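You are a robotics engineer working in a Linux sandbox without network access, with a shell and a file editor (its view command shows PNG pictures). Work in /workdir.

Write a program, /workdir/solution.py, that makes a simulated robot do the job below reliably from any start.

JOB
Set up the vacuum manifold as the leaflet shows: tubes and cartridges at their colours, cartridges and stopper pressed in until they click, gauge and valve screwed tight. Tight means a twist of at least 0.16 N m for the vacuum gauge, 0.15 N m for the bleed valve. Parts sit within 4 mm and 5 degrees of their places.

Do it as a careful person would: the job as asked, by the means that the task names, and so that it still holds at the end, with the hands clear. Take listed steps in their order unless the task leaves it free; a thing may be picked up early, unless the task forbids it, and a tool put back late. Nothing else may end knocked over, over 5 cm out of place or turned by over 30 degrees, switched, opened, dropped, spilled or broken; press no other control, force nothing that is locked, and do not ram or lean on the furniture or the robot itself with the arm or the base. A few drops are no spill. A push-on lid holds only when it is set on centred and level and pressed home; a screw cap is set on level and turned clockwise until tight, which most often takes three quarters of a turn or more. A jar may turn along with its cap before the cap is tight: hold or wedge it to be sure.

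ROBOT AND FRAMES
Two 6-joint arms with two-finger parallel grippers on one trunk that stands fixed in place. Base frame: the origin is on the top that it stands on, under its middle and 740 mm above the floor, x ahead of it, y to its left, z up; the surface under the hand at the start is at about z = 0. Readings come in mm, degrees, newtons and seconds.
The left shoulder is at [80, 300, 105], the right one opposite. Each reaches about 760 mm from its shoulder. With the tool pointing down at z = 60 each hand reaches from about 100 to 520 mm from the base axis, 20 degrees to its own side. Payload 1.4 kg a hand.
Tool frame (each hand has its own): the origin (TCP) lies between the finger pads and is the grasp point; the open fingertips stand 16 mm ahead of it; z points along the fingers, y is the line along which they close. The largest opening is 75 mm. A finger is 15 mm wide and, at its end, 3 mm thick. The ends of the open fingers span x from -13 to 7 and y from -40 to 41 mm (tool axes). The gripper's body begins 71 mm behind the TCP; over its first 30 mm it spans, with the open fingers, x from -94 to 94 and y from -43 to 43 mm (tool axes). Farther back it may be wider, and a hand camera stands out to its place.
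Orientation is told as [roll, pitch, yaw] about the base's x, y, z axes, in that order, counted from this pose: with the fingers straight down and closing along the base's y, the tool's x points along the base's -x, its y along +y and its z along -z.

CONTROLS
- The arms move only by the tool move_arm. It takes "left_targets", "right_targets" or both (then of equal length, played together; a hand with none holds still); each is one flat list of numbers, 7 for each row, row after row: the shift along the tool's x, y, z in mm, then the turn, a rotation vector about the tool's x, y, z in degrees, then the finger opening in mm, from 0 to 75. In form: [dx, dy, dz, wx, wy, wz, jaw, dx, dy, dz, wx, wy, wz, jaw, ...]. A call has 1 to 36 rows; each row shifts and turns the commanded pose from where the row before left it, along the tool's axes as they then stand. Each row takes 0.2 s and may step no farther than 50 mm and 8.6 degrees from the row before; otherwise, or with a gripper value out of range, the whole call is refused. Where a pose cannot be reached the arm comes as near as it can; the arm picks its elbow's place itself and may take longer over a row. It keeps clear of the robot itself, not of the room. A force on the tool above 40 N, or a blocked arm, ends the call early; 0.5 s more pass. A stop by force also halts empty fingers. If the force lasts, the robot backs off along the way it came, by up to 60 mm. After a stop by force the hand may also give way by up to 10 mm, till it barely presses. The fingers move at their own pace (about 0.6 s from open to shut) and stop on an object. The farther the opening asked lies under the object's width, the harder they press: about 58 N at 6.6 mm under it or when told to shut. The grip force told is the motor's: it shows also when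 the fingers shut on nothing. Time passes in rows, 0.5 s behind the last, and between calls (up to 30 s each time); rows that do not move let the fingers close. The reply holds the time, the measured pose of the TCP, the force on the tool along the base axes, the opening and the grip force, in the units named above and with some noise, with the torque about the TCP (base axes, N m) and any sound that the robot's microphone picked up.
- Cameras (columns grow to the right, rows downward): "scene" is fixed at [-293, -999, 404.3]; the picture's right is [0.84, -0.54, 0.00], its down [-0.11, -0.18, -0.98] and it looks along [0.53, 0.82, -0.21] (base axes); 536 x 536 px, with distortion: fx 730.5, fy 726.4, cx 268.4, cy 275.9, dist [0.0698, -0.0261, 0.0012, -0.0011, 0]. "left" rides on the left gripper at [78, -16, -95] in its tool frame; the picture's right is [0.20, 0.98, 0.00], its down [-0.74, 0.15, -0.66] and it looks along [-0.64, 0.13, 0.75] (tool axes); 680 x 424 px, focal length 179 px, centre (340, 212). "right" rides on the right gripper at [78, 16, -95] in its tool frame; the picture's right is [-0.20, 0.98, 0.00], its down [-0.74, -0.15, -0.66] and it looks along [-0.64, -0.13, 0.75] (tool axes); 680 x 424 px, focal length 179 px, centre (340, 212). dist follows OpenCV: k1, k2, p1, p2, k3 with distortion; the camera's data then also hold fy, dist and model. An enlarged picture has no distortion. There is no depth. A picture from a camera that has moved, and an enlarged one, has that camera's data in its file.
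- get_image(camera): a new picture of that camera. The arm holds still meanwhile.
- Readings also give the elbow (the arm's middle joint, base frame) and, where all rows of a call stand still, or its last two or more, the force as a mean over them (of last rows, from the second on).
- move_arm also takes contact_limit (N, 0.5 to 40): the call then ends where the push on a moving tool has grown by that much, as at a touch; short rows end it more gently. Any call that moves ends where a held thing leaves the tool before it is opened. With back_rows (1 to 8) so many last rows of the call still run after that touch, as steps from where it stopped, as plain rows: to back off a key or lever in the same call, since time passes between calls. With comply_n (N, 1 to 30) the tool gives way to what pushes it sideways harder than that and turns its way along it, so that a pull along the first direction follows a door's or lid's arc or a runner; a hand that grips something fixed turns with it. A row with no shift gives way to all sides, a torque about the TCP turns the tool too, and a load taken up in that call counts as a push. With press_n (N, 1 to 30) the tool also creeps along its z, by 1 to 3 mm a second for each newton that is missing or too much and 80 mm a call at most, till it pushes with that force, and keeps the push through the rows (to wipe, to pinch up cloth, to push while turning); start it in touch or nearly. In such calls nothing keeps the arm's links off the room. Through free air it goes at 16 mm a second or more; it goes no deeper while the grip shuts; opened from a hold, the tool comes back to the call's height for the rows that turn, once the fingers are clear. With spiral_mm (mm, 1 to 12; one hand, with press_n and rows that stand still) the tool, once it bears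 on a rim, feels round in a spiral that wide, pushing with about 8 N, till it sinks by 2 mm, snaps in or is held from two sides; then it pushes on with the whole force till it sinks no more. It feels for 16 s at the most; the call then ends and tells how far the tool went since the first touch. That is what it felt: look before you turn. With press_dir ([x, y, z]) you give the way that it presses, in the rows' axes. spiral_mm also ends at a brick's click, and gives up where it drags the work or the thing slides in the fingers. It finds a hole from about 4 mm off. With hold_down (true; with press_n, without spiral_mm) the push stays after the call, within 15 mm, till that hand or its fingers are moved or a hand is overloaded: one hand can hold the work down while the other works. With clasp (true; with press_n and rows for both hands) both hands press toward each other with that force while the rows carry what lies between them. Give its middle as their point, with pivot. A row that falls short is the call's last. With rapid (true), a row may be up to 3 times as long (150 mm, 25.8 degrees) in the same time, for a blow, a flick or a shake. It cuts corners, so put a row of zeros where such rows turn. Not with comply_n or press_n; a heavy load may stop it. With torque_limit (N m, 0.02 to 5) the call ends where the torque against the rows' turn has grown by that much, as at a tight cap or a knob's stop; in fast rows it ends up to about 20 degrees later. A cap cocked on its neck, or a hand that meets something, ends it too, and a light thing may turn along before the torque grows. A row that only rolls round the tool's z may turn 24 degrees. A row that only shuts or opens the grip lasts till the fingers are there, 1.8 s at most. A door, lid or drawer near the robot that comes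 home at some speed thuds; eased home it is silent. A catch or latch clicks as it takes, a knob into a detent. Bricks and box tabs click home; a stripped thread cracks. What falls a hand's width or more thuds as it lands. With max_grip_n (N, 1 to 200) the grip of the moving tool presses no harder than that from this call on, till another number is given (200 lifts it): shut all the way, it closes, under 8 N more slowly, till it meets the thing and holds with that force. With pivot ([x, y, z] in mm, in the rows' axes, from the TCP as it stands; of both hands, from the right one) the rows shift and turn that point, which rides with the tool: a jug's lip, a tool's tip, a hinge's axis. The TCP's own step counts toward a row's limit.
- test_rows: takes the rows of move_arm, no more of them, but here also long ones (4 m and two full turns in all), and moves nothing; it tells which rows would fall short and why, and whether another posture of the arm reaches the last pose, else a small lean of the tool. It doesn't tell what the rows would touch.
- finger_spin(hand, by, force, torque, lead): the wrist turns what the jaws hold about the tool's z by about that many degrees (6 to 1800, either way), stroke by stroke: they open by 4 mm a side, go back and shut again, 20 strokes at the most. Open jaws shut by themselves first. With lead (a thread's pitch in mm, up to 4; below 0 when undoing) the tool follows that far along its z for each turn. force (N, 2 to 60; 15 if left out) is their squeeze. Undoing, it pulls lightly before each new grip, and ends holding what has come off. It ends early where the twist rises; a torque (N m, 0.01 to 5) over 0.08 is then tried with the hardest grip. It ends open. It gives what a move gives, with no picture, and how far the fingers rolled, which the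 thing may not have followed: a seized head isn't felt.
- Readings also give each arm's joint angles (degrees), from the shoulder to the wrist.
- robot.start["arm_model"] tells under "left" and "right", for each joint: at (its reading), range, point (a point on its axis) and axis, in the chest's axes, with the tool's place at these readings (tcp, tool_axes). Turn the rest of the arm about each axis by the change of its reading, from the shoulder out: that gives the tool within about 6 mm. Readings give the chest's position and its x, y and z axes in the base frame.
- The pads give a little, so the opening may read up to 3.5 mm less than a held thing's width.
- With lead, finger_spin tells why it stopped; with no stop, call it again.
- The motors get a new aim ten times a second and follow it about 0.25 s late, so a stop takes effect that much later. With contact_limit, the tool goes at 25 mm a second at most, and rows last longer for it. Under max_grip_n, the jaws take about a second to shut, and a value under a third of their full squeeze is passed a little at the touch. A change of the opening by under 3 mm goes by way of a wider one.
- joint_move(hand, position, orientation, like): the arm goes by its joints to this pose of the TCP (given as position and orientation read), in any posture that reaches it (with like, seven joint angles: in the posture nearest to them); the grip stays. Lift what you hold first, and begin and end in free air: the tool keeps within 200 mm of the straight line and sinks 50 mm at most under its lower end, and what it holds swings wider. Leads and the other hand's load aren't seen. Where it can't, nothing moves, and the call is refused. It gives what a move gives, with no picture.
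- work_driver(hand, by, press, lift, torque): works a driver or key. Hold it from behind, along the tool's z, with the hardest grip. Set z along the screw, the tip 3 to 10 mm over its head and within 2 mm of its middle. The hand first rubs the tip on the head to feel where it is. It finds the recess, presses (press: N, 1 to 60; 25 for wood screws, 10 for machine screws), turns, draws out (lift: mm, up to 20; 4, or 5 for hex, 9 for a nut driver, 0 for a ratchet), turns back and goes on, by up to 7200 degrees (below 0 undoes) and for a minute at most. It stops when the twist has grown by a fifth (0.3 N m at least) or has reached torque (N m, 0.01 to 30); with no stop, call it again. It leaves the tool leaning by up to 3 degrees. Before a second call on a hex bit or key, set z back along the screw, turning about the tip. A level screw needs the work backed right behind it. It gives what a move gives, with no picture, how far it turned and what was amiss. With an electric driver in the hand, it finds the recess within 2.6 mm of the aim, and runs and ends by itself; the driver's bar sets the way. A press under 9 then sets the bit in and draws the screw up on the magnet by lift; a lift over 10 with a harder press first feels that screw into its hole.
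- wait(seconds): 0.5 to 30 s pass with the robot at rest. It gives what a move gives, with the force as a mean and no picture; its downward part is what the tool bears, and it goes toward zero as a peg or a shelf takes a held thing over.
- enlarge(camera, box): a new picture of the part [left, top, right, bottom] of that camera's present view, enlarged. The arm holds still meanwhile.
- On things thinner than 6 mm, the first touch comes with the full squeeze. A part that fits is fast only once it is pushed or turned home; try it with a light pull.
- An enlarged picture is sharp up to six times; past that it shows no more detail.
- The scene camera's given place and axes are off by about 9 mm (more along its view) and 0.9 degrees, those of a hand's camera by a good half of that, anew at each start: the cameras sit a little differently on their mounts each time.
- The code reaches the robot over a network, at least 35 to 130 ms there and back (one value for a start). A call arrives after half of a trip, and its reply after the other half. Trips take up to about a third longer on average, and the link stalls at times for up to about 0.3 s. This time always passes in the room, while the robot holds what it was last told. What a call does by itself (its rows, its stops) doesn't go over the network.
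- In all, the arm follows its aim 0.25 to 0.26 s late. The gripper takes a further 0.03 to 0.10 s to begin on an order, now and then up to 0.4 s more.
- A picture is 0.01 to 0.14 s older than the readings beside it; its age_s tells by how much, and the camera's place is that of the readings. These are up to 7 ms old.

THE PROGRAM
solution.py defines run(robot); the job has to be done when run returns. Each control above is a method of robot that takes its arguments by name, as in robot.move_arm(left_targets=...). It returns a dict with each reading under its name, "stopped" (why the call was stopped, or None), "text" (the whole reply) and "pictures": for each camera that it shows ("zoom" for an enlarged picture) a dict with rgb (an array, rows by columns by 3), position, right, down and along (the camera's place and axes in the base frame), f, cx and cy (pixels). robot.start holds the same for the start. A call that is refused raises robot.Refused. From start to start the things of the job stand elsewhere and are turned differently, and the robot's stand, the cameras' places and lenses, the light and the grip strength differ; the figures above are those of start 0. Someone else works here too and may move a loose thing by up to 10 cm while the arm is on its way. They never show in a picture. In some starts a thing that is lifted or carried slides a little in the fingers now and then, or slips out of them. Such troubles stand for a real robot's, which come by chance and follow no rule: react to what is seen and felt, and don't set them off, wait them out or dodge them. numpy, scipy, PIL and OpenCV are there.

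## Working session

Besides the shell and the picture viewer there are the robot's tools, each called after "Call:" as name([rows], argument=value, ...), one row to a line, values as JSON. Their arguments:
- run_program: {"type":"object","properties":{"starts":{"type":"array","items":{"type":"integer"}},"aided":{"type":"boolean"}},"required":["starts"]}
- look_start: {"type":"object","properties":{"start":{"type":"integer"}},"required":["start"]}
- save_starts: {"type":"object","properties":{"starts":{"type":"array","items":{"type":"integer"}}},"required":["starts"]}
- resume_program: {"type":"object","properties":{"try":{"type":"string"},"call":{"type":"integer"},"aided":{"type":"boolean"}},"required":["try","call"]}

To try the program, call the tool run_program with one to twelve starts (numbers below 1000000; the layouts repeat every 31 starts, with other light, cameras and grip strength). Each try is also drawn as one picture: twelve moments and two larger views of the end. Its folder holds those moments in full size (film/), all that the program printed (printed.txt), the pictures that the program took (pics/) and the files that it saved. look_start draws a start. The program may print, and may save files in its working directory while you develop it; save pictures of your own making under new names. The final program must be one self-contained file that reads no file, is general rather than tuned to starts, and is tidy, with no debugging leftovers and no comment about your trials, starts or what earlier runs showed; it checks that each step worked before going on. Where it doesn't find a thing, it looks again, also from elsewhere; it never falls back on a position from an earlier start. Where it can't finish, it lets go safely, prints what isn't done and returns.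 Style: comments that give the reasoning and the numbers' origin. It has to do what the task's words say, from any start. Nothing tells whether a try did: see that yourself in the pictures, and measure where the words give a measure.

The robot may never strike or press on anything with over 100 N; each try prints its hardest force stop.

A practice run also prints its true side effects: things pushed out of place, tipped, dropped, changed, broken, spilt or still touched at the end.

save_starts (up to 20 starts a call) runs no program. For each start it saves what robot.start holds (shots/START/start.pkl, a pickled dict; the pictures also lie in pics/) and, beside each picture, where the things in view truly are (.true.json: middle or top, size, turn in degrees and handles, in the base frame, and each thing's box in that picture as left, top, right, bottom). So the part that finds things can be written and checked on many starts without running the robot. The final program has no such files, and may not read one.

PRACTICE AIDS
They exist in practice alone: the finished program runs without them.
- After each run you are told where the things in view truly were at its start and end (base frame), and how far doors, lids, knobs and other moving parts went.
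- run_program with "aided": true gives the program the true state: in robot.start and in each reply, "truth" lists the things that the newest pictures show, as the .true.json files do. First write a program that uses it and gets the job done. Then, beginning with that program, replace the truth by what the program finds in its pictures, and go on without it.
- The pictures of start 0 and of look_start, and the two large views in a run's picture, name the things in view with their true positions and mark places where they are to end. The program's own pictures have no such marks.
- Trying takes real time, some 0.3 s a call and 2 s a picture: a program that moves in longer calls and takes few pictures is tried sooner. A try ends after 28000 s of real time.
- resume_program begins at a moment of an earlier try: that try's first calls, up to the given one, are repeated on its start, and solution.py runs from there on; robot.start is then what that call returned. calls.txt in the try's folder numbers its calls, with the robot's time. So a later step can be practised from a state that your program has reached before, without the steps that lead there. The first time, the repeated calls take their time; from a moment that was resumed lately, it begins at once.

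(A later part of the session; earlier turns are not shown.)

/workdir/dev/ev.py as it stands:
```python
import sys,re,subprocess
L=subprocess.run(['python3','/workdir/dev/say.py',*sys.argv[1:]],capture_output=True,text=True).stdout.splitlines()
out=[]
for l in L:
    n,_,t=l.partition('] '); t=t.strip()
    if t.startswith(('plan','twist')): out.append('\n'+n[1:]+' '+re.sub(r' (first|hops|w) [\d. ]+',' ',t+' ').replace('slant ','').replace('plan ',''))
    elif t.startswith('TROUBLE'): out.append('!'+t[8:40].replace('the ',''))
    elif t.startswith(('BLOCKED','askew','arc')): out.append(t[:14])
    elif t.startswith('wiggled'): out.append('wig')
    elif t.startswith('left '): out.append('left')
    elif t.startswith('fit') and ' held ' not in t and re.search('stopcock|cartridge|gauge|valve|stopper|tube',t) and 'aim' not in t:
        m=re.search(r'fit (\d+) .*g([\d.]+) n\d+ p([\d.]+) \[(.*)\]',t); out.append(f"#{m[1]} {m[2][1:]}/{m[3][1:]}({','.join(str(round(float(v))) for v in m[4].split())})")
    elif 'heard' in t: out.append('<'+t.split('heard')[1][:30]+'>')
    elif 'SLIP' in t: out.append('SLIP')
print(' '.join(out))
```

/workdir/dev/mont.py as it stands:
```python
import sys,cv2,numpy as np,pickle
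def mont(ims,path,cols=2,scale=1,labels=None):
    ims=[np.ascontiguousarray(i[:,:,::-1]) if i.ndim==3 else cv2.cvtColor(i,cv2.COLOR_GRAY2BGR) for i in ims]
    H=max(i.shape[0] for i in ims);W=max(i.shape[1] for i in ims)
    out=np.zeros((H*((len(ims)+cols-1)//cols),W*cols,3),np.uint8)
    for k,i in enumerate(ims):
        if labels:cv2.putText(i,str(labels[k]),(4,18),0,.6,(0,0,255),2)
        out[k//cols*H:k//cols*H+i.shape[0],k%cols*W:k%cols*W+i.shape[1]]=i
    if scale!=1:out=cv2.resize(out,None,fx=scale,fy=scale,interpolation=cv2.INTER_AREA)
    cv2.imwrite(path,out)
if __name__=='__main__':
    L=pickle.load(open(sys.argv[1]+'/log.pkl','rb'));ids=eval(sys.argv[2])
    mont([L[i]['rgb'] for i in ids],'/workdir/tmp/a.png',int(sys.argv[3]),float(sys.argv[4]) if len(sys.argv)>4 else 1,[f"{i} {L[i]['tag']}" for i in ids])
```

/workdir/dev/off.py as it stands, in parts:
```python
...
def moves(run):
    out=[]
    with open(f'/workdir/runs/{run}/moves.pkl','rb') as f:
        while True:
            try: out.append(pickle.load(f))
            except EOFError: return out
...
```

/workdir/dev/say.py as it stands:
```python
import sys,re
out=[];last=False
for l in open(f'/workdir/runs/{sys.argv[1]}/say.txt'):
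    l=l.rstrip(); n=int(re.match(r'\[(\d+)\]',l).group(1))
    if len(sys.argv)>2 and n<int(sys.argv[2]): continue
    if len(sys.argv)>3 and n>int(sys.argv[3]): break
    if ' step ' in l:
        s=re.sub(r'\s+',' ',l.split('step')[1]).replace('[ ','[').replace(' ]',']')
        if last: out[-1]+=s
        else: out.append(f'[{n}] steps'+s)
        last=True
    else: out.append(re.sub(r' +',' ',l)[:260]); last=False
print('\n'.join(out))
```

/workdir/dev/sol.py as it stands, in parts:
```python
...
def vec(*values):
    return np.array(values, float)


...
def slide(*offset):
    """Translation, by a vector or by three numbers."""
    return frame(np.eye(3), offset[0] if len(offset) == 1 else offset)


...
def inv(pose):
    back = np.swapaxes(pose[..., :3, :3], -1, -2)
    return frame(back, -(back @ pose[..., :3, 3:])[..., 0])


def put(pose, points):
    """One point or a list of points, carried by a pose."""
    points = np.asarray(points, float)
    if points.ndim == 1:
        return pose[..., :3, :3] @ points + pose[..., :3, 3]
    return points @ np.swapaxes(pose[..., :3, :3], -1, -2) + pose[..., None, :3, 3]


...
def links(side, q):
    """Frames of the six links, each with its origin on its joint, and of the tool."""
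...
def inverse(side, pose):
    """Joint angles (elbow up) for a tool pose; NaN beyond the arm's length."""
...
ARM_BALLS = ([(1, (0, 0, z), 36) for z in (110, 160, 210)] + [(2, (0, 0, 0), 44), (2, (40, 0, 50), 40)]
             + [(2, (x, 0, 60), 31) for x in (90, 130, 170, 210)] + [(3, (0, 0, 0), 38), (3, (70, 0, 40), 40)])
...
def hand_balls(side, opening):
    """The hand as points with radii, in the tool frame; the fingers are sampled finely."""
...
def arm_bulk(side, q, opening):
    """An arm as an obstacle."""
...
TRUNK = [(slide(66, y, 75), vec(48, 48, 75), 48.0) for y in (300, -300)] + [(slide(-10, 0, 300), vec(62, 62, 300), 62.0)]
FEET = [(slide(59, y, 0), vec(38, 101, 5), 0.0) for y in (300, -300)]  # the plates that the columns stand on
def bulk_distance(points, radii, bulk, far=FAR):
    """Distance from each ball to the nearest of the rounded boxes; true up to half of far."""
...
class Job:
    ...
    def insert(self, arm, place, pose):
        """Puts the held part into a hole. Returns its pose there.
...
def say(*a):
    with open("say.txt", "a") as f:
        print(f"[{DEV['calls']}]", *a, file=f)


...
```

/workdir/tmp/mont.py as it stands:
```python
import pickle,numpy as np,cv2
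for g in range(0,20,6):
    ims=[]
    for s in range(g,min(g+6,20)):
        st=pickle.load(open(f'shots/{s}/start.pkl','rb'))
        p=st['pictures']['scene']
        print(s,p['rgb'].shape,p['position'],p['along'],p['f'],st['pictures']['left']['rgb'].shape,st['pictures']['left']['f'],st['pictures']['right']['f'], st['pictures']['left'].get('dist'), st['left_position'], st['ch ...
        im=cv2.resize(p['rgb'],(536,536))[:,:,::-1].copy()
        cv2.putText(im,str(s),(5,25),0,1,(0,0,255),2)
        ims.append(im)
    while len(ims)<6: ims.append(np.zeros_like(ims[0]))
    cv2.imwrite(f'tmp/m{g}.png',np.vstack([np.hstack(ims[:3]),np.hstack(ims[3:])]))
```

```bash
cd /workdir; cat > /tmp/w/t3.py <<'E'
import sys; sys.path.insert(0,'/workdir/dev')
from off import *
run=sys.argv[1]; a,b=int(sys.argv[2]),int(sys.argv[3])
for m in moves(run):
    if a<=m['call']<=b:
        print(m['call'],m['side'],'cmd',m['command'][:3,3].round(1),'read',m['read'][:3,3].round(1),'q',m['q'].round(0),'w',m['width'],'F',m['force'],'T',m['torque'].round(2).tolist(),m['options'],(m['stopped'] or '')[:40])
E
python3 /tmp/w/t3.py 028_start4 394 402; echo; python3 /tmp/w/t3.py 028_start18 368 377; echo;  python3 /tmp/w/t3.py 028_start10 466 476; python3 dev/say.py 028_start10 458 500 | cut -c1-200
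```

```text
395 1 cmd [349.2 186.4 186.5] read [347.8 188.  186.4] q [ 16.  -7. 100.  61.  72. -28.] w 40.8 F [ 2.3 -0.8  2.1] T [0.1, 0.07, -0.03] {} 
396 1 cmd [349.3 185.4 184.3] read [347.9 187.3 183.9] q [ 16.  -7. 100.  60.  72. -28.] w 40.8 F [2.7 0.2 1.6] T [0.05, 0.01, -0.02] {} 
397 1 cmd [350.5 183.9 181.6] read [348.3 185.3 181.8] q [ 16.  -7. 101.  60.  72. -28.] w 40.8 F [0.8 1.1 2.1] T [-0.03, 0.08, 0.0] {} 
398 1 cmd [350.1 184.3 178.6] read [348.2 185.6 181.2] q [ 16.  -7. 101.  59.  72. -28.] w 40.8 F [0.4 1.  8. ] T [0.06, 0.01, -0.03] {} 
399 1 cmd [350.1 184.3 174.1] read [347.9 185.7 176.6] q [ 16.  -8. 102.  58.  72. -28.] w 40.8 F [ 1.9  0.6 10.5] T [0.07, 0.52, -0.1] {} 
400 1 cmd [352.5 185.2 172.4] read [373.8 198.4 182.2] q [ 28.  -1.  96.  65. 122.  60.] w 0.0 F [ 4.1 -3.3  2.7] T [0.02, -0.03, 0.05] {} stopped in row 14 (left hand): the held 
401 1 cmd [353.5 184.2 213.5] read [350.2 181.8 212.6] q [ 32.  -1.  88.  76. 122.  65.] w 0.0 F [-1.2  2.  -3.8] T [-0.08, -0.03, 0.02] {} 
402 1 cmd [451.4 295.5 317.4] read [447.2 295.4 312.4] q [-21.   8.  71.  71.  49.  70.] w 0.0 F [ 0.1 -1.3  0.9] T [0.07, 0.04, 0.01] {} 

368 1 cmd [298.  541.2 189.4] read [297.4 539.7 190.1] q [-46.   2.  88.  64.  87.  -4.] w 40.3 F [ 0.5 -0.6  1.7] T [-0.03, 0.05, 0.02] {} 
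369 1 cmd [299.  542.6 186.2] read [298.4 541.6 186.5] q [-46.   3.  88.  64.  87.  -4.] w 40.3 F [-2.6 -4.7 -4.9] T [0.02, 0.03, 0.05] {} 
370 1 cmd [300.  543.7 183.3] read [300.  542.5 184.1] q [-46.   3.  89.  63.  87.  -4.] w 40.3 F [1.8 3.  3.2] T [0.02, 0.05, 0.02] {} 
371 1 cmd [299.6 543.3 180.3] read [299.7 542.4 180.8] q [-46.   3.  90.  63.  87.  -4.] w 40.3 F [1.4 2.8 2. ] T [-0.06, 0.0, -0.01] {} 
372 1 cmd [299.6 543.3 175.8] read [299.6 542.1 178.5] q [-46.   2.  91.  62.  87.  -4.] w 40.3 F [ 3.2  2.5 10.2] T [-0.23, 0.43, 0.04] {} 
373 1 cmd [301.1 543.4 174.5] read [301.1 544.8 176.7] q [-42.   7.  85.  71. 108.  51.] w 40.3 F [-6.5 -1.8 -1.3] T [0.02, -0.48, -1.4] {} 
374 1 cmd [298.3 544.3 173.5] read [299.  544.5 176.2] q [-50.   8.  84.  73.  70. -55.] w 40.8 F [-1.8 -1.8  2.5] T [0.02, 0.14, 0.1] {'torque_limit': 0.24, 'max_grip_n': 24} 
375 1 cmd [301.1 543.4 175. ] read [302.5 543.5 174.9] q [-42.   8.  85.  72. 109.  58.] w 55.6 F [-5.5 -2.2 -3.2] T [0.0, -0.06, -0.08] {} 
376 1 cmd [301.1 543.4 175. ] read [302.4 543.4 175. ] q [-42.   8.  85.  72. 109.  58.] w 55.6 F [-2.9 -2.7 -3.4] T [0.0, -0.01, -0.04] {} 
377 1 cmd [300.6 542.6 175.3] read [302.4 543.1 175.1] q [-42.   8.  85.  72. 109.  58.] w 55.6 F [0.7 0.2 0.5] T [-0.02, 0.0, -0.06] {} 

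467 1 cmd [354.1 190.6 184.9] read [351.2 190.6 184.5] q [ 15.  -3.  95.  67.  70. -40.] w 40.5 F [-1.7  1.3 -0.8] T [0.02, 0.09, -0.1] {} 
468 1 cmd [355.5 189.8 182.3] read [352.8 189.5 181.8] q [ 15.  -3.  95.  66.  70. -40.] w 40.5 F [-0.1  1.1  2. ] T [0.01, 0.07, -0.07] {} 
469 1 cmd [356.5 188.6 179.5] read [354.  188.6 179.4] q [ 15.  -2.  96.  66.  70. -40.] w 40.5 F [0.4 1.3 1.8] T [-0.04, -0.05, -0.06] {} 
470 1 cmd [356.1 189.1 176.5] read [353.4 188.6 175.2] q [ 15.  -2.  97.  65.  70. -40.] w 40.5 F [ 2.2 -1.3 -0.3] T [0.24, 0.04, 0.01] {} 
471 1 cmd [356.1 189.  172. ] read [353.5 189.  174.2] q [ 15.  -3.  98.  64.  70. -40.] w 40.5 F [ 1.4 -0.7 10.4] T [0.17, 0.23, -0.06] {} 
472 1 cmd [353.1 190.6 174. ] read [353.4 188.2 176.2] q [ 29.   2.  92.  74. 119.  66.] w 40.5 F [-2.4  2.8  3.2] T [-0.16, 0.17, -0.02] {} 
473 1 cmd [355.9 188.3 170.3] read [353.  187.3 173.1] q [ 14.   2.  92.  73.  63. -61.] w 40.8 F [-3.9  1.   5.2] T [-0.09, -0.04, 0.05] {'torque_limit': 0.24, 'max_grip_n': 24} 
474 1 cmd [353.1 190.6 174.5] read [351.6 190.  173.3] q [ 29.   2.  92.  75. 119.  67.] w 55.8 F [-0.3  0.6 -0.9] T [-0.05, 0.06, -0.08] {} 
475 1 cmd [353.1 190.6 174.5] read [351.6 189.9 173.3] q [ 29.   2.  92.  75. 119.  67.] w 55.8 F [-2.4  2.4 -0.6] T [-0.02, -0.02, -0.06] {} 
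476 1 cmd [354.9 189.2 174.9] read [353.6 187.9 173.8] q [ 29.   3.  91.  75. 119.  67.] w 55.8 F [-2.8  3.6 -2.7] T [-0.09, 0.0, -0.07] {} 
[458] closed 40.5 of 42 grip 52.5
[460] fit 178 held gauge g0.91 n284 p0.00 [ 284.8 -140.1 34.7]
[460] grip changed [-0.2 0.2 -0.3] [-0.2 0.1 0.3] t 0.94 tip [0.3 0.2 0.4]
[462] fit 179 held gauge g0.92 n284 p0.00 [345.5 182.1 146.7]
[462] grip changed [-0.1 0.1 -0.1] [-0. -0. 0.] t 0.88 tip [0.1 0. 0.1]
[463] fit 180 lid g0.92 n526 p0.00 [321.2 105.3 114.8]
[463] residual 5.6
[464] steps [-1.4 0. -0.8] [-2. 0.7 0.2]
[466] fit 181 held gauge g0.94 n284 p0.00 [341.2 185.4 140.8]
[466] grip changed [-0. -0. -0.1] [ 0.1 0. -0.1] t 0.94 tip [-0.1 -0. 0.1]
[466] fit 181 aim lid g0.93 n235 p0.00 [321.9 105.7 114.7]
[466] aim changed [ 0.9 0.1 -0.3]
[467] steps [-0.5 -0.4 0.] [0.2 -0.4 -0.2] [0. 0.2 0.4] [-0.4 -0.2 -0.8] [0.2 0.2 2.7]
[471] arc 100 -20
[473] stroke 119 Tz 0.05 F [-3.9 1. 5.2] [-0.1 -2.2 3.3] 40.8 27.1
[475] steps [-2.2 1.9 -0.6] [-0.2 -0.1 -0.1]
[477] stroke 238 Tz 0.07 F [-4.1 1. 0. ] [-0. -1. 1.2] 41.1 20.3
[479] steps [-2. 2. -0.5] [-0.3 0.3 0.5]
[481] stroke 357 Tz 0.01 F [-3.5 -0.3 1. ] [ 0.2 -1.1 1.2] 40.7 25.0
[483] stroke 476 Tz 0.07 F [-5.1 -0.6 -0.1] [0.2 0.1 0.8] 40.6 24.7
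[485] stroke 595 Tz 0.12 F [-2.4 0.7 5. ] [-0.2 -0.5 1.4] 41.0 25.0
[487] stroke 714 Tz 0.11 F [-5.7 -0.1 -0.4] [-0.3 -0.6 0.8] 41.0 20.5
[489] stroke 834 Tz 0.08 F [-5.2 0.7 0.1] [-0.8 -1.1 1.6] 40.7 19.9
[491] stroke 953 Tz 0.13 F [-6.4 2. 0.8] [-1.1 -1.1 1.7] 40.8 25.8
[493] stroke 1072 Tz 0.13 F [-5. 1.1 1.6] [-0.5 -0.4 1.1] 41.1 19.7
[495] [852s l torqu0.24 max_g24] F [-2. 1.7 0.1] T [0.06, -0.02, -0.1] e [-3.1 0.6 3.3] [ 0. -2.2 103. ] w 41.0 stopped in row 5 (left hand): the torque grew by the amount asked; the commanded pose is
[495] stroke 1102 Tz -0.1 F [-2. 1.7 0.1] [-0.3 0.7 2. ] 41.0 20.6
[496] confirm Tz 0.52
[500] fit 182 lid g0.95 n497 p0.00 [320.4 105.8 114.9]
[500] residual 7.6
[500] anew lid [-0.9 0.2 -0.1]
```

```bash
cd /workdir; python3 dev/ev.py 028_start10 500 1125 | cut -c1-420; python3 /tmp/w/t3.py 028_start10 1085 1102 | cut -c1-250
```

```text
#183 .95/.00(346,181,122) left 
501 stopcock 8.5 left 138 first 0.5  #184 .94/.73(195,124,5) #187 .97/.73(189,107,6) left 
520 stopcock 1.5 right -42 first 0.5  #188 .87/.93(187,105,5) #194 .77/.90(300,89,115) left askew -87.3 
548 twist -87 right 50 13 -90 35 0.6  #196 .83/.67(302,89,114) #198 .75/.90(302,90,114) left askew 0.9 
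562 stopcock 10.6 right 0 first 3.5  #199 .91/.00(512,-198,6) #200 .91/.96(170,-187,8) left 
579 stopcock 1.2 left -42 first 0.5  #201 .86/.93(170,-185,6) #207 .90/.65(302,55,114) left askew -93.5 
607 twist -94 right 40 13 -100 25 0.5  #209 .82/.77(302,54,114) #211 .73/.53(302,55,114) left askew -0.4 
623 stopcock 11.3 right 0 first 4.0  #212 .91/.91(127,-282,7) #213 .92/.98(174,-26,7) left 
640 stopcock 1.3 left -42 first 0.5  #214 .89/.93(172,-23,5) #220 .84/.65(304,157,114) left askew -111.1 
668 twist -111 left 50 22 -95 10 3.0  #222 .81/.60(304,158,114) #224 .88/.67(303,158,114) left askew -16.7 
682 twist -17 left 40 13 -105 15 0.5  #226 .88/.77(303,157,114) #228 .84/.77(303,156,114) left askew 0.2 
696 stopcock 20.1 left 0 first 12.5  #229 .99/.49(221,-59,6) #230 .97/.67(349,499,7) left 
713 stopcock 1.6 left -42 first 0.5  #231 .92/.93(347,501,6) #237 .90/.40(304,190,114) left askew -30.3 
740 twist -30 left 40 13 -115 5 1.9  #239 .80/.87(304,190,114) #241 .88/.83(304,190,114) left askew -0.6 
754 stopcock 10.1 right 83 first 2.2  #242 .87/.00(428,-357,6) wig BLOCKED wig BLOCKED wig BLOCKED wig BLOCKED !something holds right hand b #252 .91/.00(215,-28,7) left 
823 stopper 12.9 right 0 first 5.2  #253 .90/.77(117,-348,7) #254 .71/.89(212,65,7) left 
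842 stopper 1.7 left -42 first 0.5  #255 .93/.86(214,65,6) !lid does not show under  SLIP #264 .75/.00(237,-162,6) left 
886 stopper 2.3 right -42 first 0.9  #270 .67/.00(237,-163,6) <: snap> #276 .60/.00(302,20,113) left 
918 stopcock 8.9 right 103 first 0.5  #277 .91/.93(216,-28,7) #280 .93/.93(143,-445,6) left 
938 stopcock 1.9 right 62 first 0.5  #281 .88/.65(142,-445,6) #287 .97/.94(300,122,114) left askew -99.6 
965 twist -100 right 40 13 -95 15 0.9  #289 .80/.44(302,122,113) #291 .86/.83(301,122,114) left askew -2.0 
979 red cartridge 3.9 left 45.0 first 1.6  #293 .95/.00(402,-222,3) <: snap> #299 .89/.80(303,190,154) left 
1007 blue cartridge 0.9 right 37.5 first 0.5  #301 .93/.00(397,-134,3) <: snap> #307 .89/.00(301,88,155) left 
1035 purple cartridge 10.9 left -50 first 1.8  #308 .97/.62(344,-247,7) <: snap> #314 .90/.81(302,54,155) left 
1064 green cartridge 10.5 right -50 first 0.5  #315 .86/.44(389,-347,7) <: snap> #321 .86/.75(302,123,155) left 
1094 yellow cartridge 18.8 right 115 first 0.9  !right arm was stopped on its 
1098 yellow cartridge 20.9 right 127 first 3.1  
1098 yellow cartridge 20.9 right 127 first 3.1  !right arm was stopped on its 
1102 yellow cartridge 21.3 right 115 first 3.4  
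1102 yellow cartridge 20.7 right 0 first 3.4  !right arm was stopped on its 
1106 yellow cartridge 21.3 right 115 first 3.4  
1106 yellow cartridge 21.3 right 115 first 3.4  !right arm was stopped on its 
1110 yellow cartridge 23.4 right 127 first 5.6  
1110 yellow cartridge 23.4 right 127 first 5.6  !right arm was stopped on its 
1114 yellow cartridge 23.8 right 115 first 5.9  
1114 yellow cartridge 22.9 right 0 first 5.6  !right arm was stopped on its
1085 -1 cmd [287.  132.6 227. ] read [286.8 131.8 225.6] q [  81.   34.   61.   70.  141. -101.] w 14.3 F [-0.5  9.7  3.8] T [-0.03, -0.01, -0.01] {} 
1086 -1 cmd [287.8 133.3 224.2] read [288.1 132.7 225.1] q [  81.   34.   61.   70.  140. -101.] w 14.3 F [-0.5 -7.8 -4.1] T [0.04, -0.1, -0.01] {} 
1087 -1 cmd [285.2 133.8 208.8] read [288.1 132.8 219.2] q [  81.   34.   62.   69.  142. -101.] w 14.3 F [0.4 0.5 4.2] T [0.01, 0.07, 0.0] {} 
1088 -1 cmd [283.8 133.9 199.6] read [289.3 132.5 217.2] q [  81.   34.   63.   68.  142. -101.] w 14.3 F [-1.5  2.9  9.1] T [0.02, 0.05, 0.01] {} 
1089 -1 cmd [281.8 133.7 188.3] read [288.1 132.8 211.8] q [  81.   34.   64.   67.  142. -101.] w 14.3 F [-1.8  0.7 12.3] T [-0.01, 0.13, -0.02] {} 
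1090 -1 cmd [287.5 133.4 217.3] read [287.2 132.1 217.3] q [  81.   34.   63.   68.  141. -101.] w 14.3 F [-1.4  9.7  1.8] T [-0.11, -0.08, -0.02] {} 
1091 -1 cmd [287.5 133.4 217.3] read [287.3 133.  218.4] q [  81.   34.   62.   69.  141. -101.] w 24.3 F [ 0.7 -7.5 -3.1] T [0.02, -0.08, -0.01] {} 
1092 -1 cmd [256.2 132.7 243.1] read [279.  133.  225.8] q [ 82.  34.  60.  72. 141. -99.] w 24.3 F [ 0.8 -8.9 -3.6] T [0.04, -0.03, 0.03] {} 
1095 -1 cmd [354.9 -99.8  60.3] read [273.  133.5 230.5] q [  82.   32.   61.   71.  138. -100.] w 24.3 F [ 0.9 -3.1 -2.5] T [0.02, -0.03, 0.02] {} 
1096 -1 cmd [354.9 -99.8  60.3] read [272.4 134.1 231.1] q [ 82.  32.  60.  71. 137. -99.] w 24.3 F [ 0.3 -3.  -3.4] T [0.03, -0.06, 0.01] {} 
1097 -1 cmd [354.9 -99.8  60.3] read [272.4 134.1 231.3] q [ 82.  32.  60.  71. 137. -99.] w 24.3 F [ 0.1 -1.6 -1.5] T [0.01, -0.07, 0.02] {} 
1098 -1 cmd [257.7 132.9 244.5] read [272.4 134.1 231.3] q [ 82.  32.  60.  71. 137. -99.] w 24.3 F [ 0.5 -0.7 -2.3] T [0.04, -0.05, -0.02] {} 
1099 -1 cmd [ 355.6 -111.    55. ] read [272.5 134.1 231.6] q [ 82.  32.  60.  71. 137. -99.] w 24.3 F [-0.3  0.4 -1.6] T [0.02, -0.1, -0.02] {} 
1100 -1 cmd [ 396.6 -152.9  165.3] read [272.5 134.1 231.7] q [ 82.  32.  60.  71. 137. -99.] w 24.3 F [ 0.2  0.3 -0.6] T [0.02, -0.06, 0.03] {} 
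1101 -1 cmd [ 355.6 -111.    55. ] read [272.5 134.1 231.7] q [ 82.  32.  60.  71. 137. -99.] w 24.3 F [ 0.2 -0.1 -1.3] T [-0.01, -0.04, -0.01] {} 
1102 -1 cmd [257.8 132.9 245. ] read [272.5 134.1 231.7] q [ 82.  32.  60.  71. 137. -99.] w 24.3 F [-0.3  0.8 -0.8] T [-0.01, -0.07, -0.03] {} 
```

```bash
cd /workdir; python3 dev/say.py 028_start10 1090 1104 | cut -c1-420; echo; python3 dev/say.py 028_start14 562 568 | cut -c1-420;  python3 dev/say.py 028_start14 648 652 | cut -c1-420; python3 dev/say.py 028_start14 853 857 | cut -c1-420; grep -n "JOINT_LOW\|JOINT_HIGH" src/a_geo.py; grep -n "^def margin" -A14 src/a_geo.py
```

```text
[1090] steps [0.4 -0.5 1.6]
[1092] [1742s r ] F [ 0.8 -8.9 -3.6] T [0.04, -0.03, 0.03] e [ 22.8 0.3 -17.3] [-0.2 -0. -0. ] w 24.3 right hand out of reach, approached as far as the arm can: row 3 (row 3: the arm would meet the other arm; short by 9.0 mm and 0.0 degrees)
[1093] fit 320 lid g0.98 n246 p0.00 [320.6 105.3 114.5]
[1093] residual 2.7
[1094] fit 321 green cartridge g0.86 n230 p0.75 [301.6 122.6 155.2]
[1094] moved by [-0.7 0.4 -0.3] tilt 0.6
[1094] left green cartridge [-0.7 0.5 -0.3]
[1094] CHECKPOINT c1094
[1094] plan yellow cartridge 18.8 hops 2 right slant 115 w 15.5 24.5 first 0.9
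[1095] [1750s r ] F [ 0.9 -3.1 -2.5] T [0.02, -0.03, 0.02] e [-81.9 233.3 170.2] [-52.9 -62.7 66.1] w 24.3 right hand out of reach, approached as far as the arm can: row 2 (row 2: the arm would meet the other arm; short by 6.0 mm and 2.0 degrees)
[1096] [1752s r ] F [ 0.3 -3. -3.4] T [0.03, -0.06, 0.01] e [-82.5 233.9 170.8] [-51.8 -62.3 66.1] w 24.3 right hand out of reach, approached as far as the arm can: row 2 (row 2: the arm would meet the other arm; short by 4.0 mm and 4.0 degrees)
[1097] [1754s r ] F [ 0.1 -1.6 -1.5] T [0.01, -0.07, 0.02] e [-82.5 233.9 171. ] [-51.8 -62.3 66.1] w 24.3 right hand out of reach, approached as far as the arm can: row 1 (row 1: the arm would meet the other arm; short by 14.0 mm and 1.0 degrees)
[1097] TROUBLE the right arm was stopped on its way: out of reach
[1098] [1755s r ] F [ 0.5 -0.7 -2.3] T [0.04, -0.05, -0.02] e [ 14.7 1.2 -13.2] [-0.1 -0.1 -0.1] w 24.3 right hand out of reach, approached as far as the arm can: row 1 (row 1: the arm would meet the other arm; short by 4.0 mm and 0.0 degrees)
[1098] CHECKPOINT c1098
[1098] plan yellow cartridge 20.9 hops 2 right slant 127 w 15.5 24.5 first 3.1
[1098] plan yellow cartridge 20.9 hops 2 right slant 127 w 15.5 24.5 first 3.1
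[1099] [1766s r ] F [-0.3 0.4 -1.6] T [0.02, -0.1, -0.02] e [-83.1 245.1 176.6] [-59.8 -70.8 60.5] w 24.3 right hand out of reach, approached as far as the arm can: row 1 (row 1: the arm would meet the other arm; short by 14.0 mm and 1.0 degrees)
[1100] [1768s r ] F [ 0.2 0.3 -0.6] T [0.02, -0.06, 0.03] e [-124.1 287. 66.4] [-73.5 -50.7 75.8] w 24.3 right hand out of reach, approached as far as the arm can: row 1 (row 1: the arm would meet the other arm; short by 13.0 mm and 2.0 degrees)
[1101] [1771s r ] F [ 0.2 -0.1 -1.3] T [-0.01, -0.04, -0.01] e [-83.1 245.1 176.7] [-59.8 -70.8 60.5] w 24.3 right hand out of reach, approached as far as the arm can: row 1 (row 1: the arm would meet the other arm; short by 14.0 mm and 2.0 degrees)
[1101] TROUBLE the right arm was stopped on its way: out of reach
[1102] [1771s r ] F [-0.3 0.8 -0.8] T [-0.01, -0.07, -0.03] e [ 14.7 1.2 -13.3] [-0.1 -0.1 -0.1] w 24.3 right hand out of reach, approached as far as the arm can: row 1 (row 1: the arm would meet the other arm; short by 4.0 mm and 0.0 degrees)
[1102] CHECKPOINT c1102
[1102] plan yellow cartridge 21.3 hops 2 right slant 115 w 15.5 24.5 first 3.4
[1102] plan yellow cartridge 20.7 hops 2 right slant 0 w 0 28.0 first 3.4
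[1103] [1784s r ] F [0.4 2.9 1.4] T [-0.03, -0.02, 0.02] e [-79.3 248.8 166. ] [-56.4 -61.2 59.1] w 28.3 right hand out of reach, approached as far as the arm can: row 1 (row 1: the arm would meet the other arm; short by 14.0 mm and 2.0 degrees)
[1104] [1787s r ] F [0.3 2.4 1.4] T [-0.06, 0.0, 0.04] e [-79.4 248.8 165.9] [-56.4 -61.2 59.1] w 28.3 right hand out of reach, approached as far as the arm can: row 1 (row 1: the arm would meet the other arm; short by 14.0 mm and 2.0 degrees)

[562] lever [ 2.6 -1.4] yaw -100.5
[562] fit 190 stopcock g0.90 n240 p1.00 [168.7 222.8 6.6]
[562] moved by [-0.3 0.6 -0.1] tilt 0.3
[563] steps [-0.4 -0.6 -1.4] [0.2 0.6 0.4] [0.4 -0.2 -0.1] [-0.8 0.1 0.5]
[567] [952s l ] F [-0.5 -0.4 1.7] T [0.05, 0.03, 0.01] e [-0.5 0.7 2.9] [0.3 0.4 0.3] w 31.2 left hand out of reach, approached as far as the arm can: row 2 (row 2: the arm would meet the robot's body; short by 3.0 mm and 0.0 degrees)
[567] TROUBLE the left arm was stopped: out of reach
[568] CHECKPOINT c568
[568] plan stopcock 9.6 hops 2 left slant 115 w 22 31.0 first 0.5
[648] steps [-0. 0.2 0.4] [2.8 2.9 0.7] [2.9 2.9 0.2]
[651] [1056s l ] F [-6.1 -7.5 12.9] T [0.17, -0.02, 0.02] e [6.8 7.9 1.7] [ 2.3 -1.8 0.5] w 31.0 left hand out of reach, approached as far as the arm can: row 1 (row 1: the arm would meet the robot's body; short by 3.0 mm and 1.0 degrees) | the left forearm le
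[651] TROUBLE the left arm was stopped: out of reach
[652] [1056s l ] F [-4.9 -7.7 13.1] T [0.1, 0.0, -0.01] e [ -0.1 -9.9 -38.8] [-0.1 -0. -0. ] w 31.0 left hand out of reach, approached as far as the arm can: row 1 (row 1: the arm would meet the robot's body; short by 3.0 mm and 0.0 degrees) | the left forearm
[652] CHECKPOINT c652
[652] plan stopcock 8.8 hops 2 left slant -92 w 22 31.0 first 1.0
[853] steps [1.1 1.4 -1.] [2.3 3.3 0.3] [2.7 3.6 -0.2]
[856] [1343s l ] F [-9.3 5.2 6.7] T [0.07, -0.06, 0.0] e [ 7.1 11.8 -0.4] [ 2.7 -2.2 1.1] w 31.0 left hand out of reach, approached as far as the arm can: row 1 (row 1: the arm would meet the robot's body; short by 3.0 mm and 1.0 degrees) | the left forearm le
[856] TROUBLE the left arm was stopped: out of reach
[857] [1344s l ] F [-7.4 -1. 3.5] T [0.04, -0.05, 0.01] e [ -1.2 -10.8 -35.8] [-0.6 0.4 0. ] w 31.0 left hand out of reach, approached as far as the arm can: row 2 (row 2: the arm would meet the robot's body; short by 7.0 mm and 0.0 degrees) | the left forearm
[857] CHECKPOINT c857
[857] plan stopcock 13.2 hops 2 left slant -117 w 22 31.0 first 1.2
[857] plan stopcock 11.1 hops 2 left slant -117 w 22 31.0 first 1.2
154:JOINT_LOW = vec(-148, -88, 2, -88, 2, -118)
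155:JOINT_HIGH = vec(173, 118, 175, 88, 178, 118)
209:    low = np.maximum(JOINT_LOW, vec(-148, -88, 22, -88, 12, -118))
210:    high = np.minimum(JOINT_HIGH, vec(173, 118, 175, 88, 168, 118))
204:def margin(q):
205-    """Degrees to the nearest joint limit.
206-
207-    The elbow also keeps off its stretched position (13.8), and the wrist off the first joint's axis.
208-    """
209-    low = np.maximum(JOINT_LOW, vec(-148, -88, 22, -88, 12, -118))
210-    high = np.minimum(JOINT_HIGH, vec(173, 118, 175, 88, 168, 118))
211-    a, b, c = np.radians(np.moveaxis(np.cumsum(q[..., 1:4], -1), -1, 0))
212-    out = 20 + UPPER_ARM * np.sin(a) + FOREARM * np.sin(b) - FOREARM_RISE * np.cos(b) + WRIST * np.sin(c)
213-    return np.nan_to_num(np.minimum(np.minimum(q - low, high - q).min(-1), (out - 55) / 3), nan=-99)
214-
215-
216-def nominal_camera(side):
217-    """Pose of the hand's camera in the tool frame, from the robot's description."""
218-    u, _, v = np.linalg.svd(np.array([[0.203 * side, 0.9792, 0], [-0.7384, 0.153 * side, -0.6568],
```

```bash
cd /workdir; sed -n 95,220p src/a_geo.py; grep -n "TRUNK\|FEET\|ARM_BALLS" src/[a-e]*.py | head -20; grep -n "^def arm_bulk" -B22 -A18 src/e_room.py src/c_parts.py | cut -d- -f3- | head -70
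```

```text
def wrap(angle):
    return (angle + 180) % 360 - 180


def heading(v):
    return math.degrees(math.atan2(v[1], v[0]))


def upright(x, y, z, yaw):
    return slide(x, y, z) @ turn(Z, yaw)


def levelled(pose, z):
    """The upright pose at height z that is nearest to the given one."""
    return upright(pose[0, 3], pose[1, 3], z, heading(pose[:3, 0]))


def align(a, b):
    """The smallest rotation that takes direction a to direction b."""
    return turn(unit(np.cross(a, b)), angle_between(a, b))


def between(a, b, count):
    """Poses on the straight way from a (left out) to b."""
    t = np.arange(1, count + 1)[:, None] / count
    spin = Rotation.from_rotvec(t * log6(inv(a) @ b)[3:]).as_matrix()
    return frame(a[:3, :3] @ spin, a[:3, 3] + t * (b[:3, 3] - a[:3, 3]))


def distance(a, b):
    """How far apart two poses are: mm, degrees."""
    x = log6(inv(a) @ b)
    return norm(x[..., :3], axis=-1), np.degrees(norm(x[..., 3:], axis=-1))


def corners(lo, hi):
    return np.array(list(itertools.product(*zip(lo, hi))), float)


def hull(points):
    """Outward planes (normal, offset) of the convex hull."""
    return np.unique(ConvexHull(points).equations.round(5), axis=0)


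def hidden(points, eye, solids, shrink=0.25):
    """Which points have one of the convex solids between them and the eye."""
    out = np.zeros(len(points), bool)
    for planes in solids:
        a = points @ planes[:, :3].T + planes[:, 3] + shrink
        b = (eye - points) @ planes[:, :3].T
        t = -a / np.where(abs(b) < 1e-9, 1e-9, b)
        out |= np.maximum(np.where(b < 0, t, 0).max(1), 0) < np.minimum(np.where(b >= 0, t, 1).min(1), 1)
    return out


# ---------------------------------------------------------------------------------------------
# Arm kinematics. Link lengths and joint ranges are those of the robot's arm_model.
# side is +1 for the left arm and -1 for the right, which is its mirror image.

JOINT_LOW = vec(-148, -88, 2, -88, 2, -118)
JOINT_HIGH = vec(173, 118, 175, 88, 178, 118)
UPPER_ARM, FOREARM, FOREARM_RISE, WRIST = 264.0, 245.0, 60.0, 74.0
FLANGE_TO_TOOL = slide(166.3, 0, -43.96) @ turn(Y, 90)
TOOL_DOWN = turn(Y, 180)


def arm_base(side):
    return vec(60, 300 * side, 105)


def joint_axes(side):
    """Each joint's axis in the frame of the link that it moves."""
    return [-side * Z, Y, Y, Y, side * Z, -side * X]


def links(side, q):
    """Frames of the six links, each with its origin on its joint, and of the tool."""
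    offsets = [arm_base(side), (20, 0, 0), (0, 0, UPPER_ARM), (FOREARM, 0, FOREARM_RISE), (WRIST, 0, 0), (0, 0, 0)]
    angles = np.moveaxis(q - vec(0, 0, 90, 0, 90, 0), -1, 0)
    frames = [EYE]
    for offset, axis, angle in zip(offsets, joint_axes(side), angles):
        frames.append(frames[-1] @ slide(offset) @ turn(axis, angle))
    return frames[1:] + [frames[-1] @ FLANGE_TO_TOOL]


def forward(side, q):
    return links(side, q)[6]


def inverse(side, pose):
    """Joint angles (elbow up) for a tool pose; NaN beyond the arm's length."""
    flange = pose @ inv(FLANGE_TO_TOOL)
    w = flange[..., :3, 3] - arm_base(side)
    swing = np.arctan2(w[..., 1], w[..., 0])
    r = turn(Z, -np.degrees(swing)) @ flange
    pitch = np.arctan2(-r[..., 2, 0], r[..., 0, 0])
    pitch = np.where(pitch < -2, pitch + 2 * np.pi, pitch)
    out = np.hypot(w[..., 0], w[..., 1]) - 20 - WRIST * np.cos(pitch)
    up = w[..., 2] + WRIST * np.sin(pitch)
    length = math.hypot(FOREARM, FOREARM_RISE)
    cosine = (out ** 2 + up ** 2 - UPPER_ARM ** 2 - length ** 2) / (2 * UPPER_ARM * length)
    bend = np.arccos(np.where(abs(cosine) <= 1, cosine, np.nan))
    shoulder = np.arctan2(out, up) - np.arctan2(length * np.sin(bend), UPPER_ARM + length * np.cos(bend))
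    elbow = bend + math.atan2(FOREARM_RISE, FOREARM)
    return np.degrees(np.stack([-side * swing, shoulder, elbow, pitch - shoulder - elbow + np.pi / 2,
                                side * np.arcsin(np.clip(r[..., 1, 0], -1, 1)) + np.pi / 2,
                                -side * np.arctan2(-r[..., 1, 2], r[..., 1, 1])], -1))


def margin(q):
    """Degrees to the nearest joint limit.

    The elbow also keeps off its stretched position (13.8), and the wrist off the first joint's axis.
    """
    low = np.maximum(JOINT_LOW, vec(-148, -88, 22, -88, 12, -118))
    high = np.minimum(JOINT_HIGH, vec(173, 118, 175, 88, 168, 118))
    a, b, c = np.radians(np.moveaxis(np.cumsum(q[..., 1:4], -1), -1, 0))
    out = 20 + UPPER_ARM * np.sin(a) + FOREARM * np.sin(b) - FOREARM_RISE * np.cos(b) + WRIST * np.sin(c)
    return np.nan_to_num(np.minimum(np.minimum(q - low, high - q).min(-1), (out - 55) / 3), nan=-99)


def nominal_camera(side):
    """Pose of the hand's camera in the tool frame, from the robot's description."""
    u, _, v = np.linalg.svd(np.array([[0.203 * side, 0.9792, 0], [-0.7384, 0.153 * side, -0.6568],
                                      [-0.6432, 0.1332 * side, 0.7541]]).T)
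    return frame(u @ v, (78.3, -16.3 * side, -94.7))
src/e_room.py:10:ARM_BALLS = ([(1, (0, 0, z), 36) for z in (110, 160, 210)] + [(2, (0, 0, 0), 44), (2, (40, 0, 50), 40)]
src/e_room.py:76:TRUNK = [(slide(66, y, 75), vec(48, 48, 75), 48.0) for y in (300, -300)] + [(slide(-10, 0, 300), vec(62, 62, 300), 62.0)]
src/e_room.py:77:FEET = [(slide(59, y, 0), vec(38, 101, 5), 0.0) for y in (300, -300)]  # the plates that the columns stand on
            around = np.c_[np.cos(a), np.sin(a)] * radius
        else:
            xs, ys = (np.linspace(-h, h, 2 + int(h / 11)) for h in half[:2])
            around = [(x, y) for x in xs for y in ys if abs(x) == half[0] or abs(y) == half[1]]
        points.append(put(place, [(x, y, z) for x, y in around
                                  for z in np.linspace(-half[2], half[2], 2 + int(2 * half[2] / step))]))
    return np.vstack(points)


def hand_balls(side, opening):
    """The hand as points with radii, in the tool frame; the fingers are sampled finely."""
    zs, backs, thicks = np.array(FINGER[::-1], float).T
    balls = list(HAND_BALLS)
    for z, s in itertools.product((16, 10, 3, -5, -14, -22, -30, -38, -52), (1, -1)):
        back, thick = np.interp(z, zs, backs), np.interp(z, zs, thicks)
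        for x in np.linspace(7, back, min(6, 2 + int((7 - back) / 9))):
            balls += [((x, s * (opening / 2 + y), z), 0) for y in ((0, thick) if x in (7, back) else (thick,))]
    lens = vec(81, -16.5 * side, -106)
    balls += [(lens, 19)] + [(lens + t * (vec(-10, 0, -120) - lens), 10) for t in (0.3, 0.55, 0.8)]
    return np.array([b[0] for b in balls], float), np.array([b[1] for b in balls], float)


src/e_room.py:63:def arm_bulk(side, q, opening):
    """An arm as an obstacle."""
    frames = links(side, q)
    boxes = [(1, (-38, -38, -30), (38, 38, 300)), (2, (-40, -38, -40), (270, 38, 95)),
             (3, (-35, -36, -36), (112, 36, 80)), (6, *PALM), (6, (-77, -33, -200), (-11, 33, -100)),
             (6, (-10, -16.5 * side - 16, -126), (98, -16.5 * side + 16, -90))]
    for s, ((z1, _, _), (z0, back, thick)) in itertools.product((1, -1), zip(FINGER, FINGER[1:])):
        y0, y1 = sorted((s * opening / 2, s * (opening / 2 + thick)))
        boxes.append((6, (back, y0, z0), (7, y1, z1)))
    return [(frames[k] @ slide((vec(*lo) + hi) / 2), (vec(*hi) - lo) / 2, 0.0) for k, lo, hi in boxes]


# The arms' columns and the camera mast between them.
TRUNK = [(slide(66, y, 75), vec(48, 48, 75), 48.0) for y in (300, -300)] + [(slide(-10, 0, 300), vec(62, 62, 300), 62.0)]
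FEET = [(slide(59, y, 0), vec(38, 101, 5), 0.0) for y in (300, -300)]  # the plates that the columns stand on


def bulk_distance(points, radii, bulk, far=FAR):
    """Distance from each ball to the nearest of the rounded boxes; true up to half of far."""
```

```bash
cd /workdir; grep -h "would meet" runs/0[12]*/say.txt | sed -E 's/.*\(row [0-9]+: ([^;]*);.*/\1/' | sort | uniq -c; grep -h "forearm le" runs/028_start14/say.txt | head -2 | cut -c150-600; sed -n 1,30p src/e_room.py; cat > /tmp/w/t4.py <<'E'
import sys; sys.path.insert(0,'/workdir/dev')
from off import *
import re,os
for path in sorted(glob.glob('/workdir/runs/02*/say.txt')):
    run=path.split('/')[-2]
    ev=[(int(re.match(r'\[(\d+)\]',l)[1]),re.search(r'would meet ([^;]*);',l)[1]) for l in open(path) if 'would meet' in l]
    if not ev: continue
    M=moves(run); last=-99
    for n,what in ev:
        if n-last<8: last=n; continue
        last=n
        m=[m for m in M if m['call']==n][0]; o=[x for x in M if x['call']<n and x['side']!=m['side']][-1]
        print(run,n,what,m['side'],'q',m['q'].round(0),'cmdq',inverse(m['side'],m['command']).round(0),'tool',m['read'][:3,3].round(0),'other',o['q'].round(0))
E
python3 /tmp/w/t4.py
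```

```text
     40 the arm would meet the other arm
     12 the arm would meet the robot's body
 arm can: row 1 (row 1: the arm would meet the robot's body; short by 3.0 mm and 1.0 degrees) | the left forearm leant on something, up to 25 N
 the arm can: row 1 (row 1: the arm would meet the robot's body; short by 3.0 mm and 0.0 degrees) | the left forearm leant on something, up to 23 N
# ---------------------------------------------------------------------------------------------
# What is in the way, and paths around it

FAR = 40.0  # clearances beyond this are not told apart
CELL = 6.0  # of the map of the table
GRID = np.stack(np.meshgrid(np.arange(-120, 850, CELL), np.arange(-900, 1250, CELL), indexing="ij"), -1)
LEVELS = vec(0, 10, 20, 32, 45, 60, 80, 100, 130, 165, 200, 240, 280, 330)

# The arm as balls (link, centre, radius); link 6 is the tool.
ARM_BALLS = ([(1, (0, 0, z), 36) for z in (110, 160, 210)] + [(2, (0, 0, 0), 44), (2, (40, 0, 50), 40)]
             + [(2, (x, 0, 60), 31) for x in (90, 130, 170, 210)] + [(3, (0, 0, 0), 38), (3, (70, 0, 40), 40)])
HAND_BALLS = ([((x, y, z), 15) for x in (-82, -56, -30, -5) for y in (-29, 0, 29) for z in (-69, -88)]
              + [((-44, 0, z), 33) for z in (-115, -142, -170)])


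class Thing:
    def __init__(self, kind, model, pose, colour=None):
        self.kind, self.model, self.pose, self.colour = kind, model, pose, colour
        self.name = f"{colour} {kind}" if colour else kind
        self.landmark = None  # its number in the calibration, while it stands still
        self.seat = None  # the thing in which it stands, and how deep
        self.depth = 0.0
        self.done = False
        self.fresh = False  # it has just been seen from a good side
        self.tried = []  # (arm, grip) of the tries that went wrong

    @property
    def middle(self):
        return put(self.pose, (0, 0, getattr(self.model, "length", 0) / 2))

025_start4 44 the robot's body 1 q [-54. -84.  92.  45.  93.  86.] cmdq [ 33. -38.  76.  79.  77.  41.] tool [ 47. 220. 526.] other [  49.  -27.  114.   84.  132. -106.]
027_start10 907 the other arm -1 q [ 80.  38.  57.  49. 145.  56.] cmdq [ 83.  40.  49.  62. 149.  64.] tool [264. 200. 181.] other [-74. -29.  94.  71.  93.   2.]
027_start11 623 the other arm 1 q [ 42. -18. 109.  77.  99.  78.] cmdq [ 26.  -8. 102.  77. 104.  64.] tool [216. 138. 169.] other [ 54.  25.  64.  59.  70. -29.]
027_start16 846 the robot's body 1 q [ -5. -46. 149.  60. 110.  36.] cmdq [ -8. -46. 150.  58. 108.  34.] tool [174. 344.  54.] other [-72. -29.  93.  70.  91.   2.]
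027_start6 1425 the robot's body -1 q [ 46. -20. 152.  67. 111. -50.] cmdq [ 46. -23. 147.  75. 111. -50.] tool [ 163. -324.   38.] other [-74. -30.  95.  69.  90.  -3.]
028_start10 1092 the other arm -1 q [ 82.  34.  60.  72. 141. -99.] cmdq [ 85.  36.  53.  81. 142. -95.] tool [279. 133. 226.] other [-71. -29.  94.  71.  95.   3.]
028_start14 567 the robot's body 1 q [ 39. -37. 151.  55.  94.  28.] cmdq [ 39. -37. 152.  54.  94.  27.] tool [142. 220.  25.] other [-75. -29.  92.  73.  92.   0.]
028_start14 651 the robot's body 1 q [-52. -19. 149.  60.  81.  36.] cmdq [-51. -18. 150.  61.  81.  35.] tool [152. 335.  19.] other [-75. -29.  92.  73.  92.   0.]
028_start14 856 the robot's body 1 q [-51. -19. 149.  60.  81.  36.] cmdq [-50. -18. 149.  62.  81.  36.] tool [153. 335.  19.] other [-71. -31.  94.  73.  95.   2.]
028_start15 128 the other arm 1 q [ 29. -48. 122.  73. 110.  -3.] cmdq [ -5. -47. 122.  75. 111.  42.] tool [204. 290. 191.] other [ 61.  33.  45.  49. 103. 100.]
```

```bash
cd /workdir; cat > /tmp/w/t5.py <<'E'
import sys; sys.path.insert(0,'/workdir/dev')
from off import *
cases=[(1,(-5,-46,149,60,110,36),(-72,-29,93,70,91,2),31),(-1,(46,-20,152,67,111,-50),(-74,-30,95,69,90,-3),31),(1,(39,-37,151,55,94,28),(-75,-29,92,73,92,0),31),(1,(-52,-19,149,60,81,36),(-75,-29,92,73,92,0),31),
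(-1,(80,38,57,49,145,56),(-74,-29,94,71,93,2),31),(-1,(82,32,60,71,137,-99),(-71,-29,94,71,95,3),24),(1,(42,-18,109,77,99,78),(54,25,64,59,70,-29),24),(1,(29,-48,122,73,110,-3),(61,33,45,49,103,100),24)]
for side,q,o,w in cases:
    q=vec(*q);o=vec(*o); fr=links(side,q); pts,rad=hand_balls(side,w)
    P=np.vstack([put(fr[6],pts),[put(fr[k],c) for k,c,_ in ARM_BALLS]]); R=np.r_[rad,[r for *_,r in ARM_BALLS]]
    names=[f'hand{p.round()}' for p in pts]+[f'arm{k}{c}' for k,c,_ in ARM_BALLS]
    print(side,q)
    for nm,b in [('col',TRUNK[:2]),('mast',TRUNK[2:]),('feet',FEET)]+[(f'other{i}',[x]) for i,x in enumerate(arm_bulk(-side,o,31)[:6])]:
        d=bulk_distance(P,R,b,200); d[len(pts)]+=100
        k=d.argmin()
        if d[k]<60: print('    ',nm,round(d[k],1),names[k],P[k].round())
    own=bulk_distance(put(inv(fr[1]),P[:len(pts)]),rad,[(slide(0, 0, 140), vec(34, 34, 140), 34.0)],200); print('     own',own.min().round(1),names[own.argmin()])
E
python3 /tmp/w/t5.py
```

```text
1 [ -5. -46. 149.  60. 110.  36.]
     col 3.2 hand[  81.  -16. -106.] [107. 243. 112.]
     own 13.1 hand[  81.  -16. -106.]
-1 [ 46. -20. 152.  67. 111. -50.]
     col 2.2 hand[ -5.  29. -69.] [ 131. -292.   97.]
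     feet 27.2 hand[-96.  34. -38.] [ 113. -228.   27.]
     own 8.1 hand[ -5.  29. -88.]
1 [ 39. -37. 151.  55.  94.  28.]
     col 11.8 hand[  81.  -16. -106.] [ 44. 224. 115.]
     feet 41.6 hand[  7. -19.  10.] [137. 201.  16.]
     own 18.2 hand[  81.  -16. -106.]
1 [-52. -19. 149.  60.  81.  36.]
     col 15.6 hand[  7.  37. -52.] [115. 341.  70.]
     feet 36.5 hand[-17.  20.   3.] [133. 351.  11.]
     own 22.5 hand[ -5.  29. -88.]
-1 [ 80.  38.  57.  49. 145.  56.]
     col 53.7 hand[  81.   16. -106.] [133. 200. 156.]
     mast 28.2 arm2(90, 0, 60) [108. -27. 365.]
     other0 34.6 arm3(70, 0, 40) [148. 198. 318.]
     other1 34.6 arm3(70, 0, 40) [148. 198. 318.]
     own 200.0 hand[-82. -29. -69.]
-1 [ 82.  32.  60.  71. 137. -99.]
     mast 18.2 arm2(130, 0, 60) [101. -11. 384.]
     other0 28.5 arm3(70, 0, 40) [125. 161. 325.]
     other1 28.5 arm3(70, 0, 40) [125. 161. 325.]
     own 200.0 hand[-82. -29. -69.]
1 [ 42. -18. 109.  77.  99.  78.]
     other1 57.7 arm3(70, 0, 40) [237. 141. 352.]
     other2 39.9 arm3(70, 0, 40) [237. 141. 352.]
     other3 3.1 hand[-56. -29. -88.] [255. 149. 271.]
     other4 24.3 arm3(70, 0, 40) [237. 141. 352.]
     own 200.0 hand[-82. -29. -69.]
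1 [ 29. -48. 122.  73. 110.  -3.]
     col 47.7 arm1(0, 0, 160) [-27. 348. 212.]
     other5 9.5 arm3(70, 0, 40) [160. 245. 370.]
     own 31.3 hand[  81.  -16. -106.]
```

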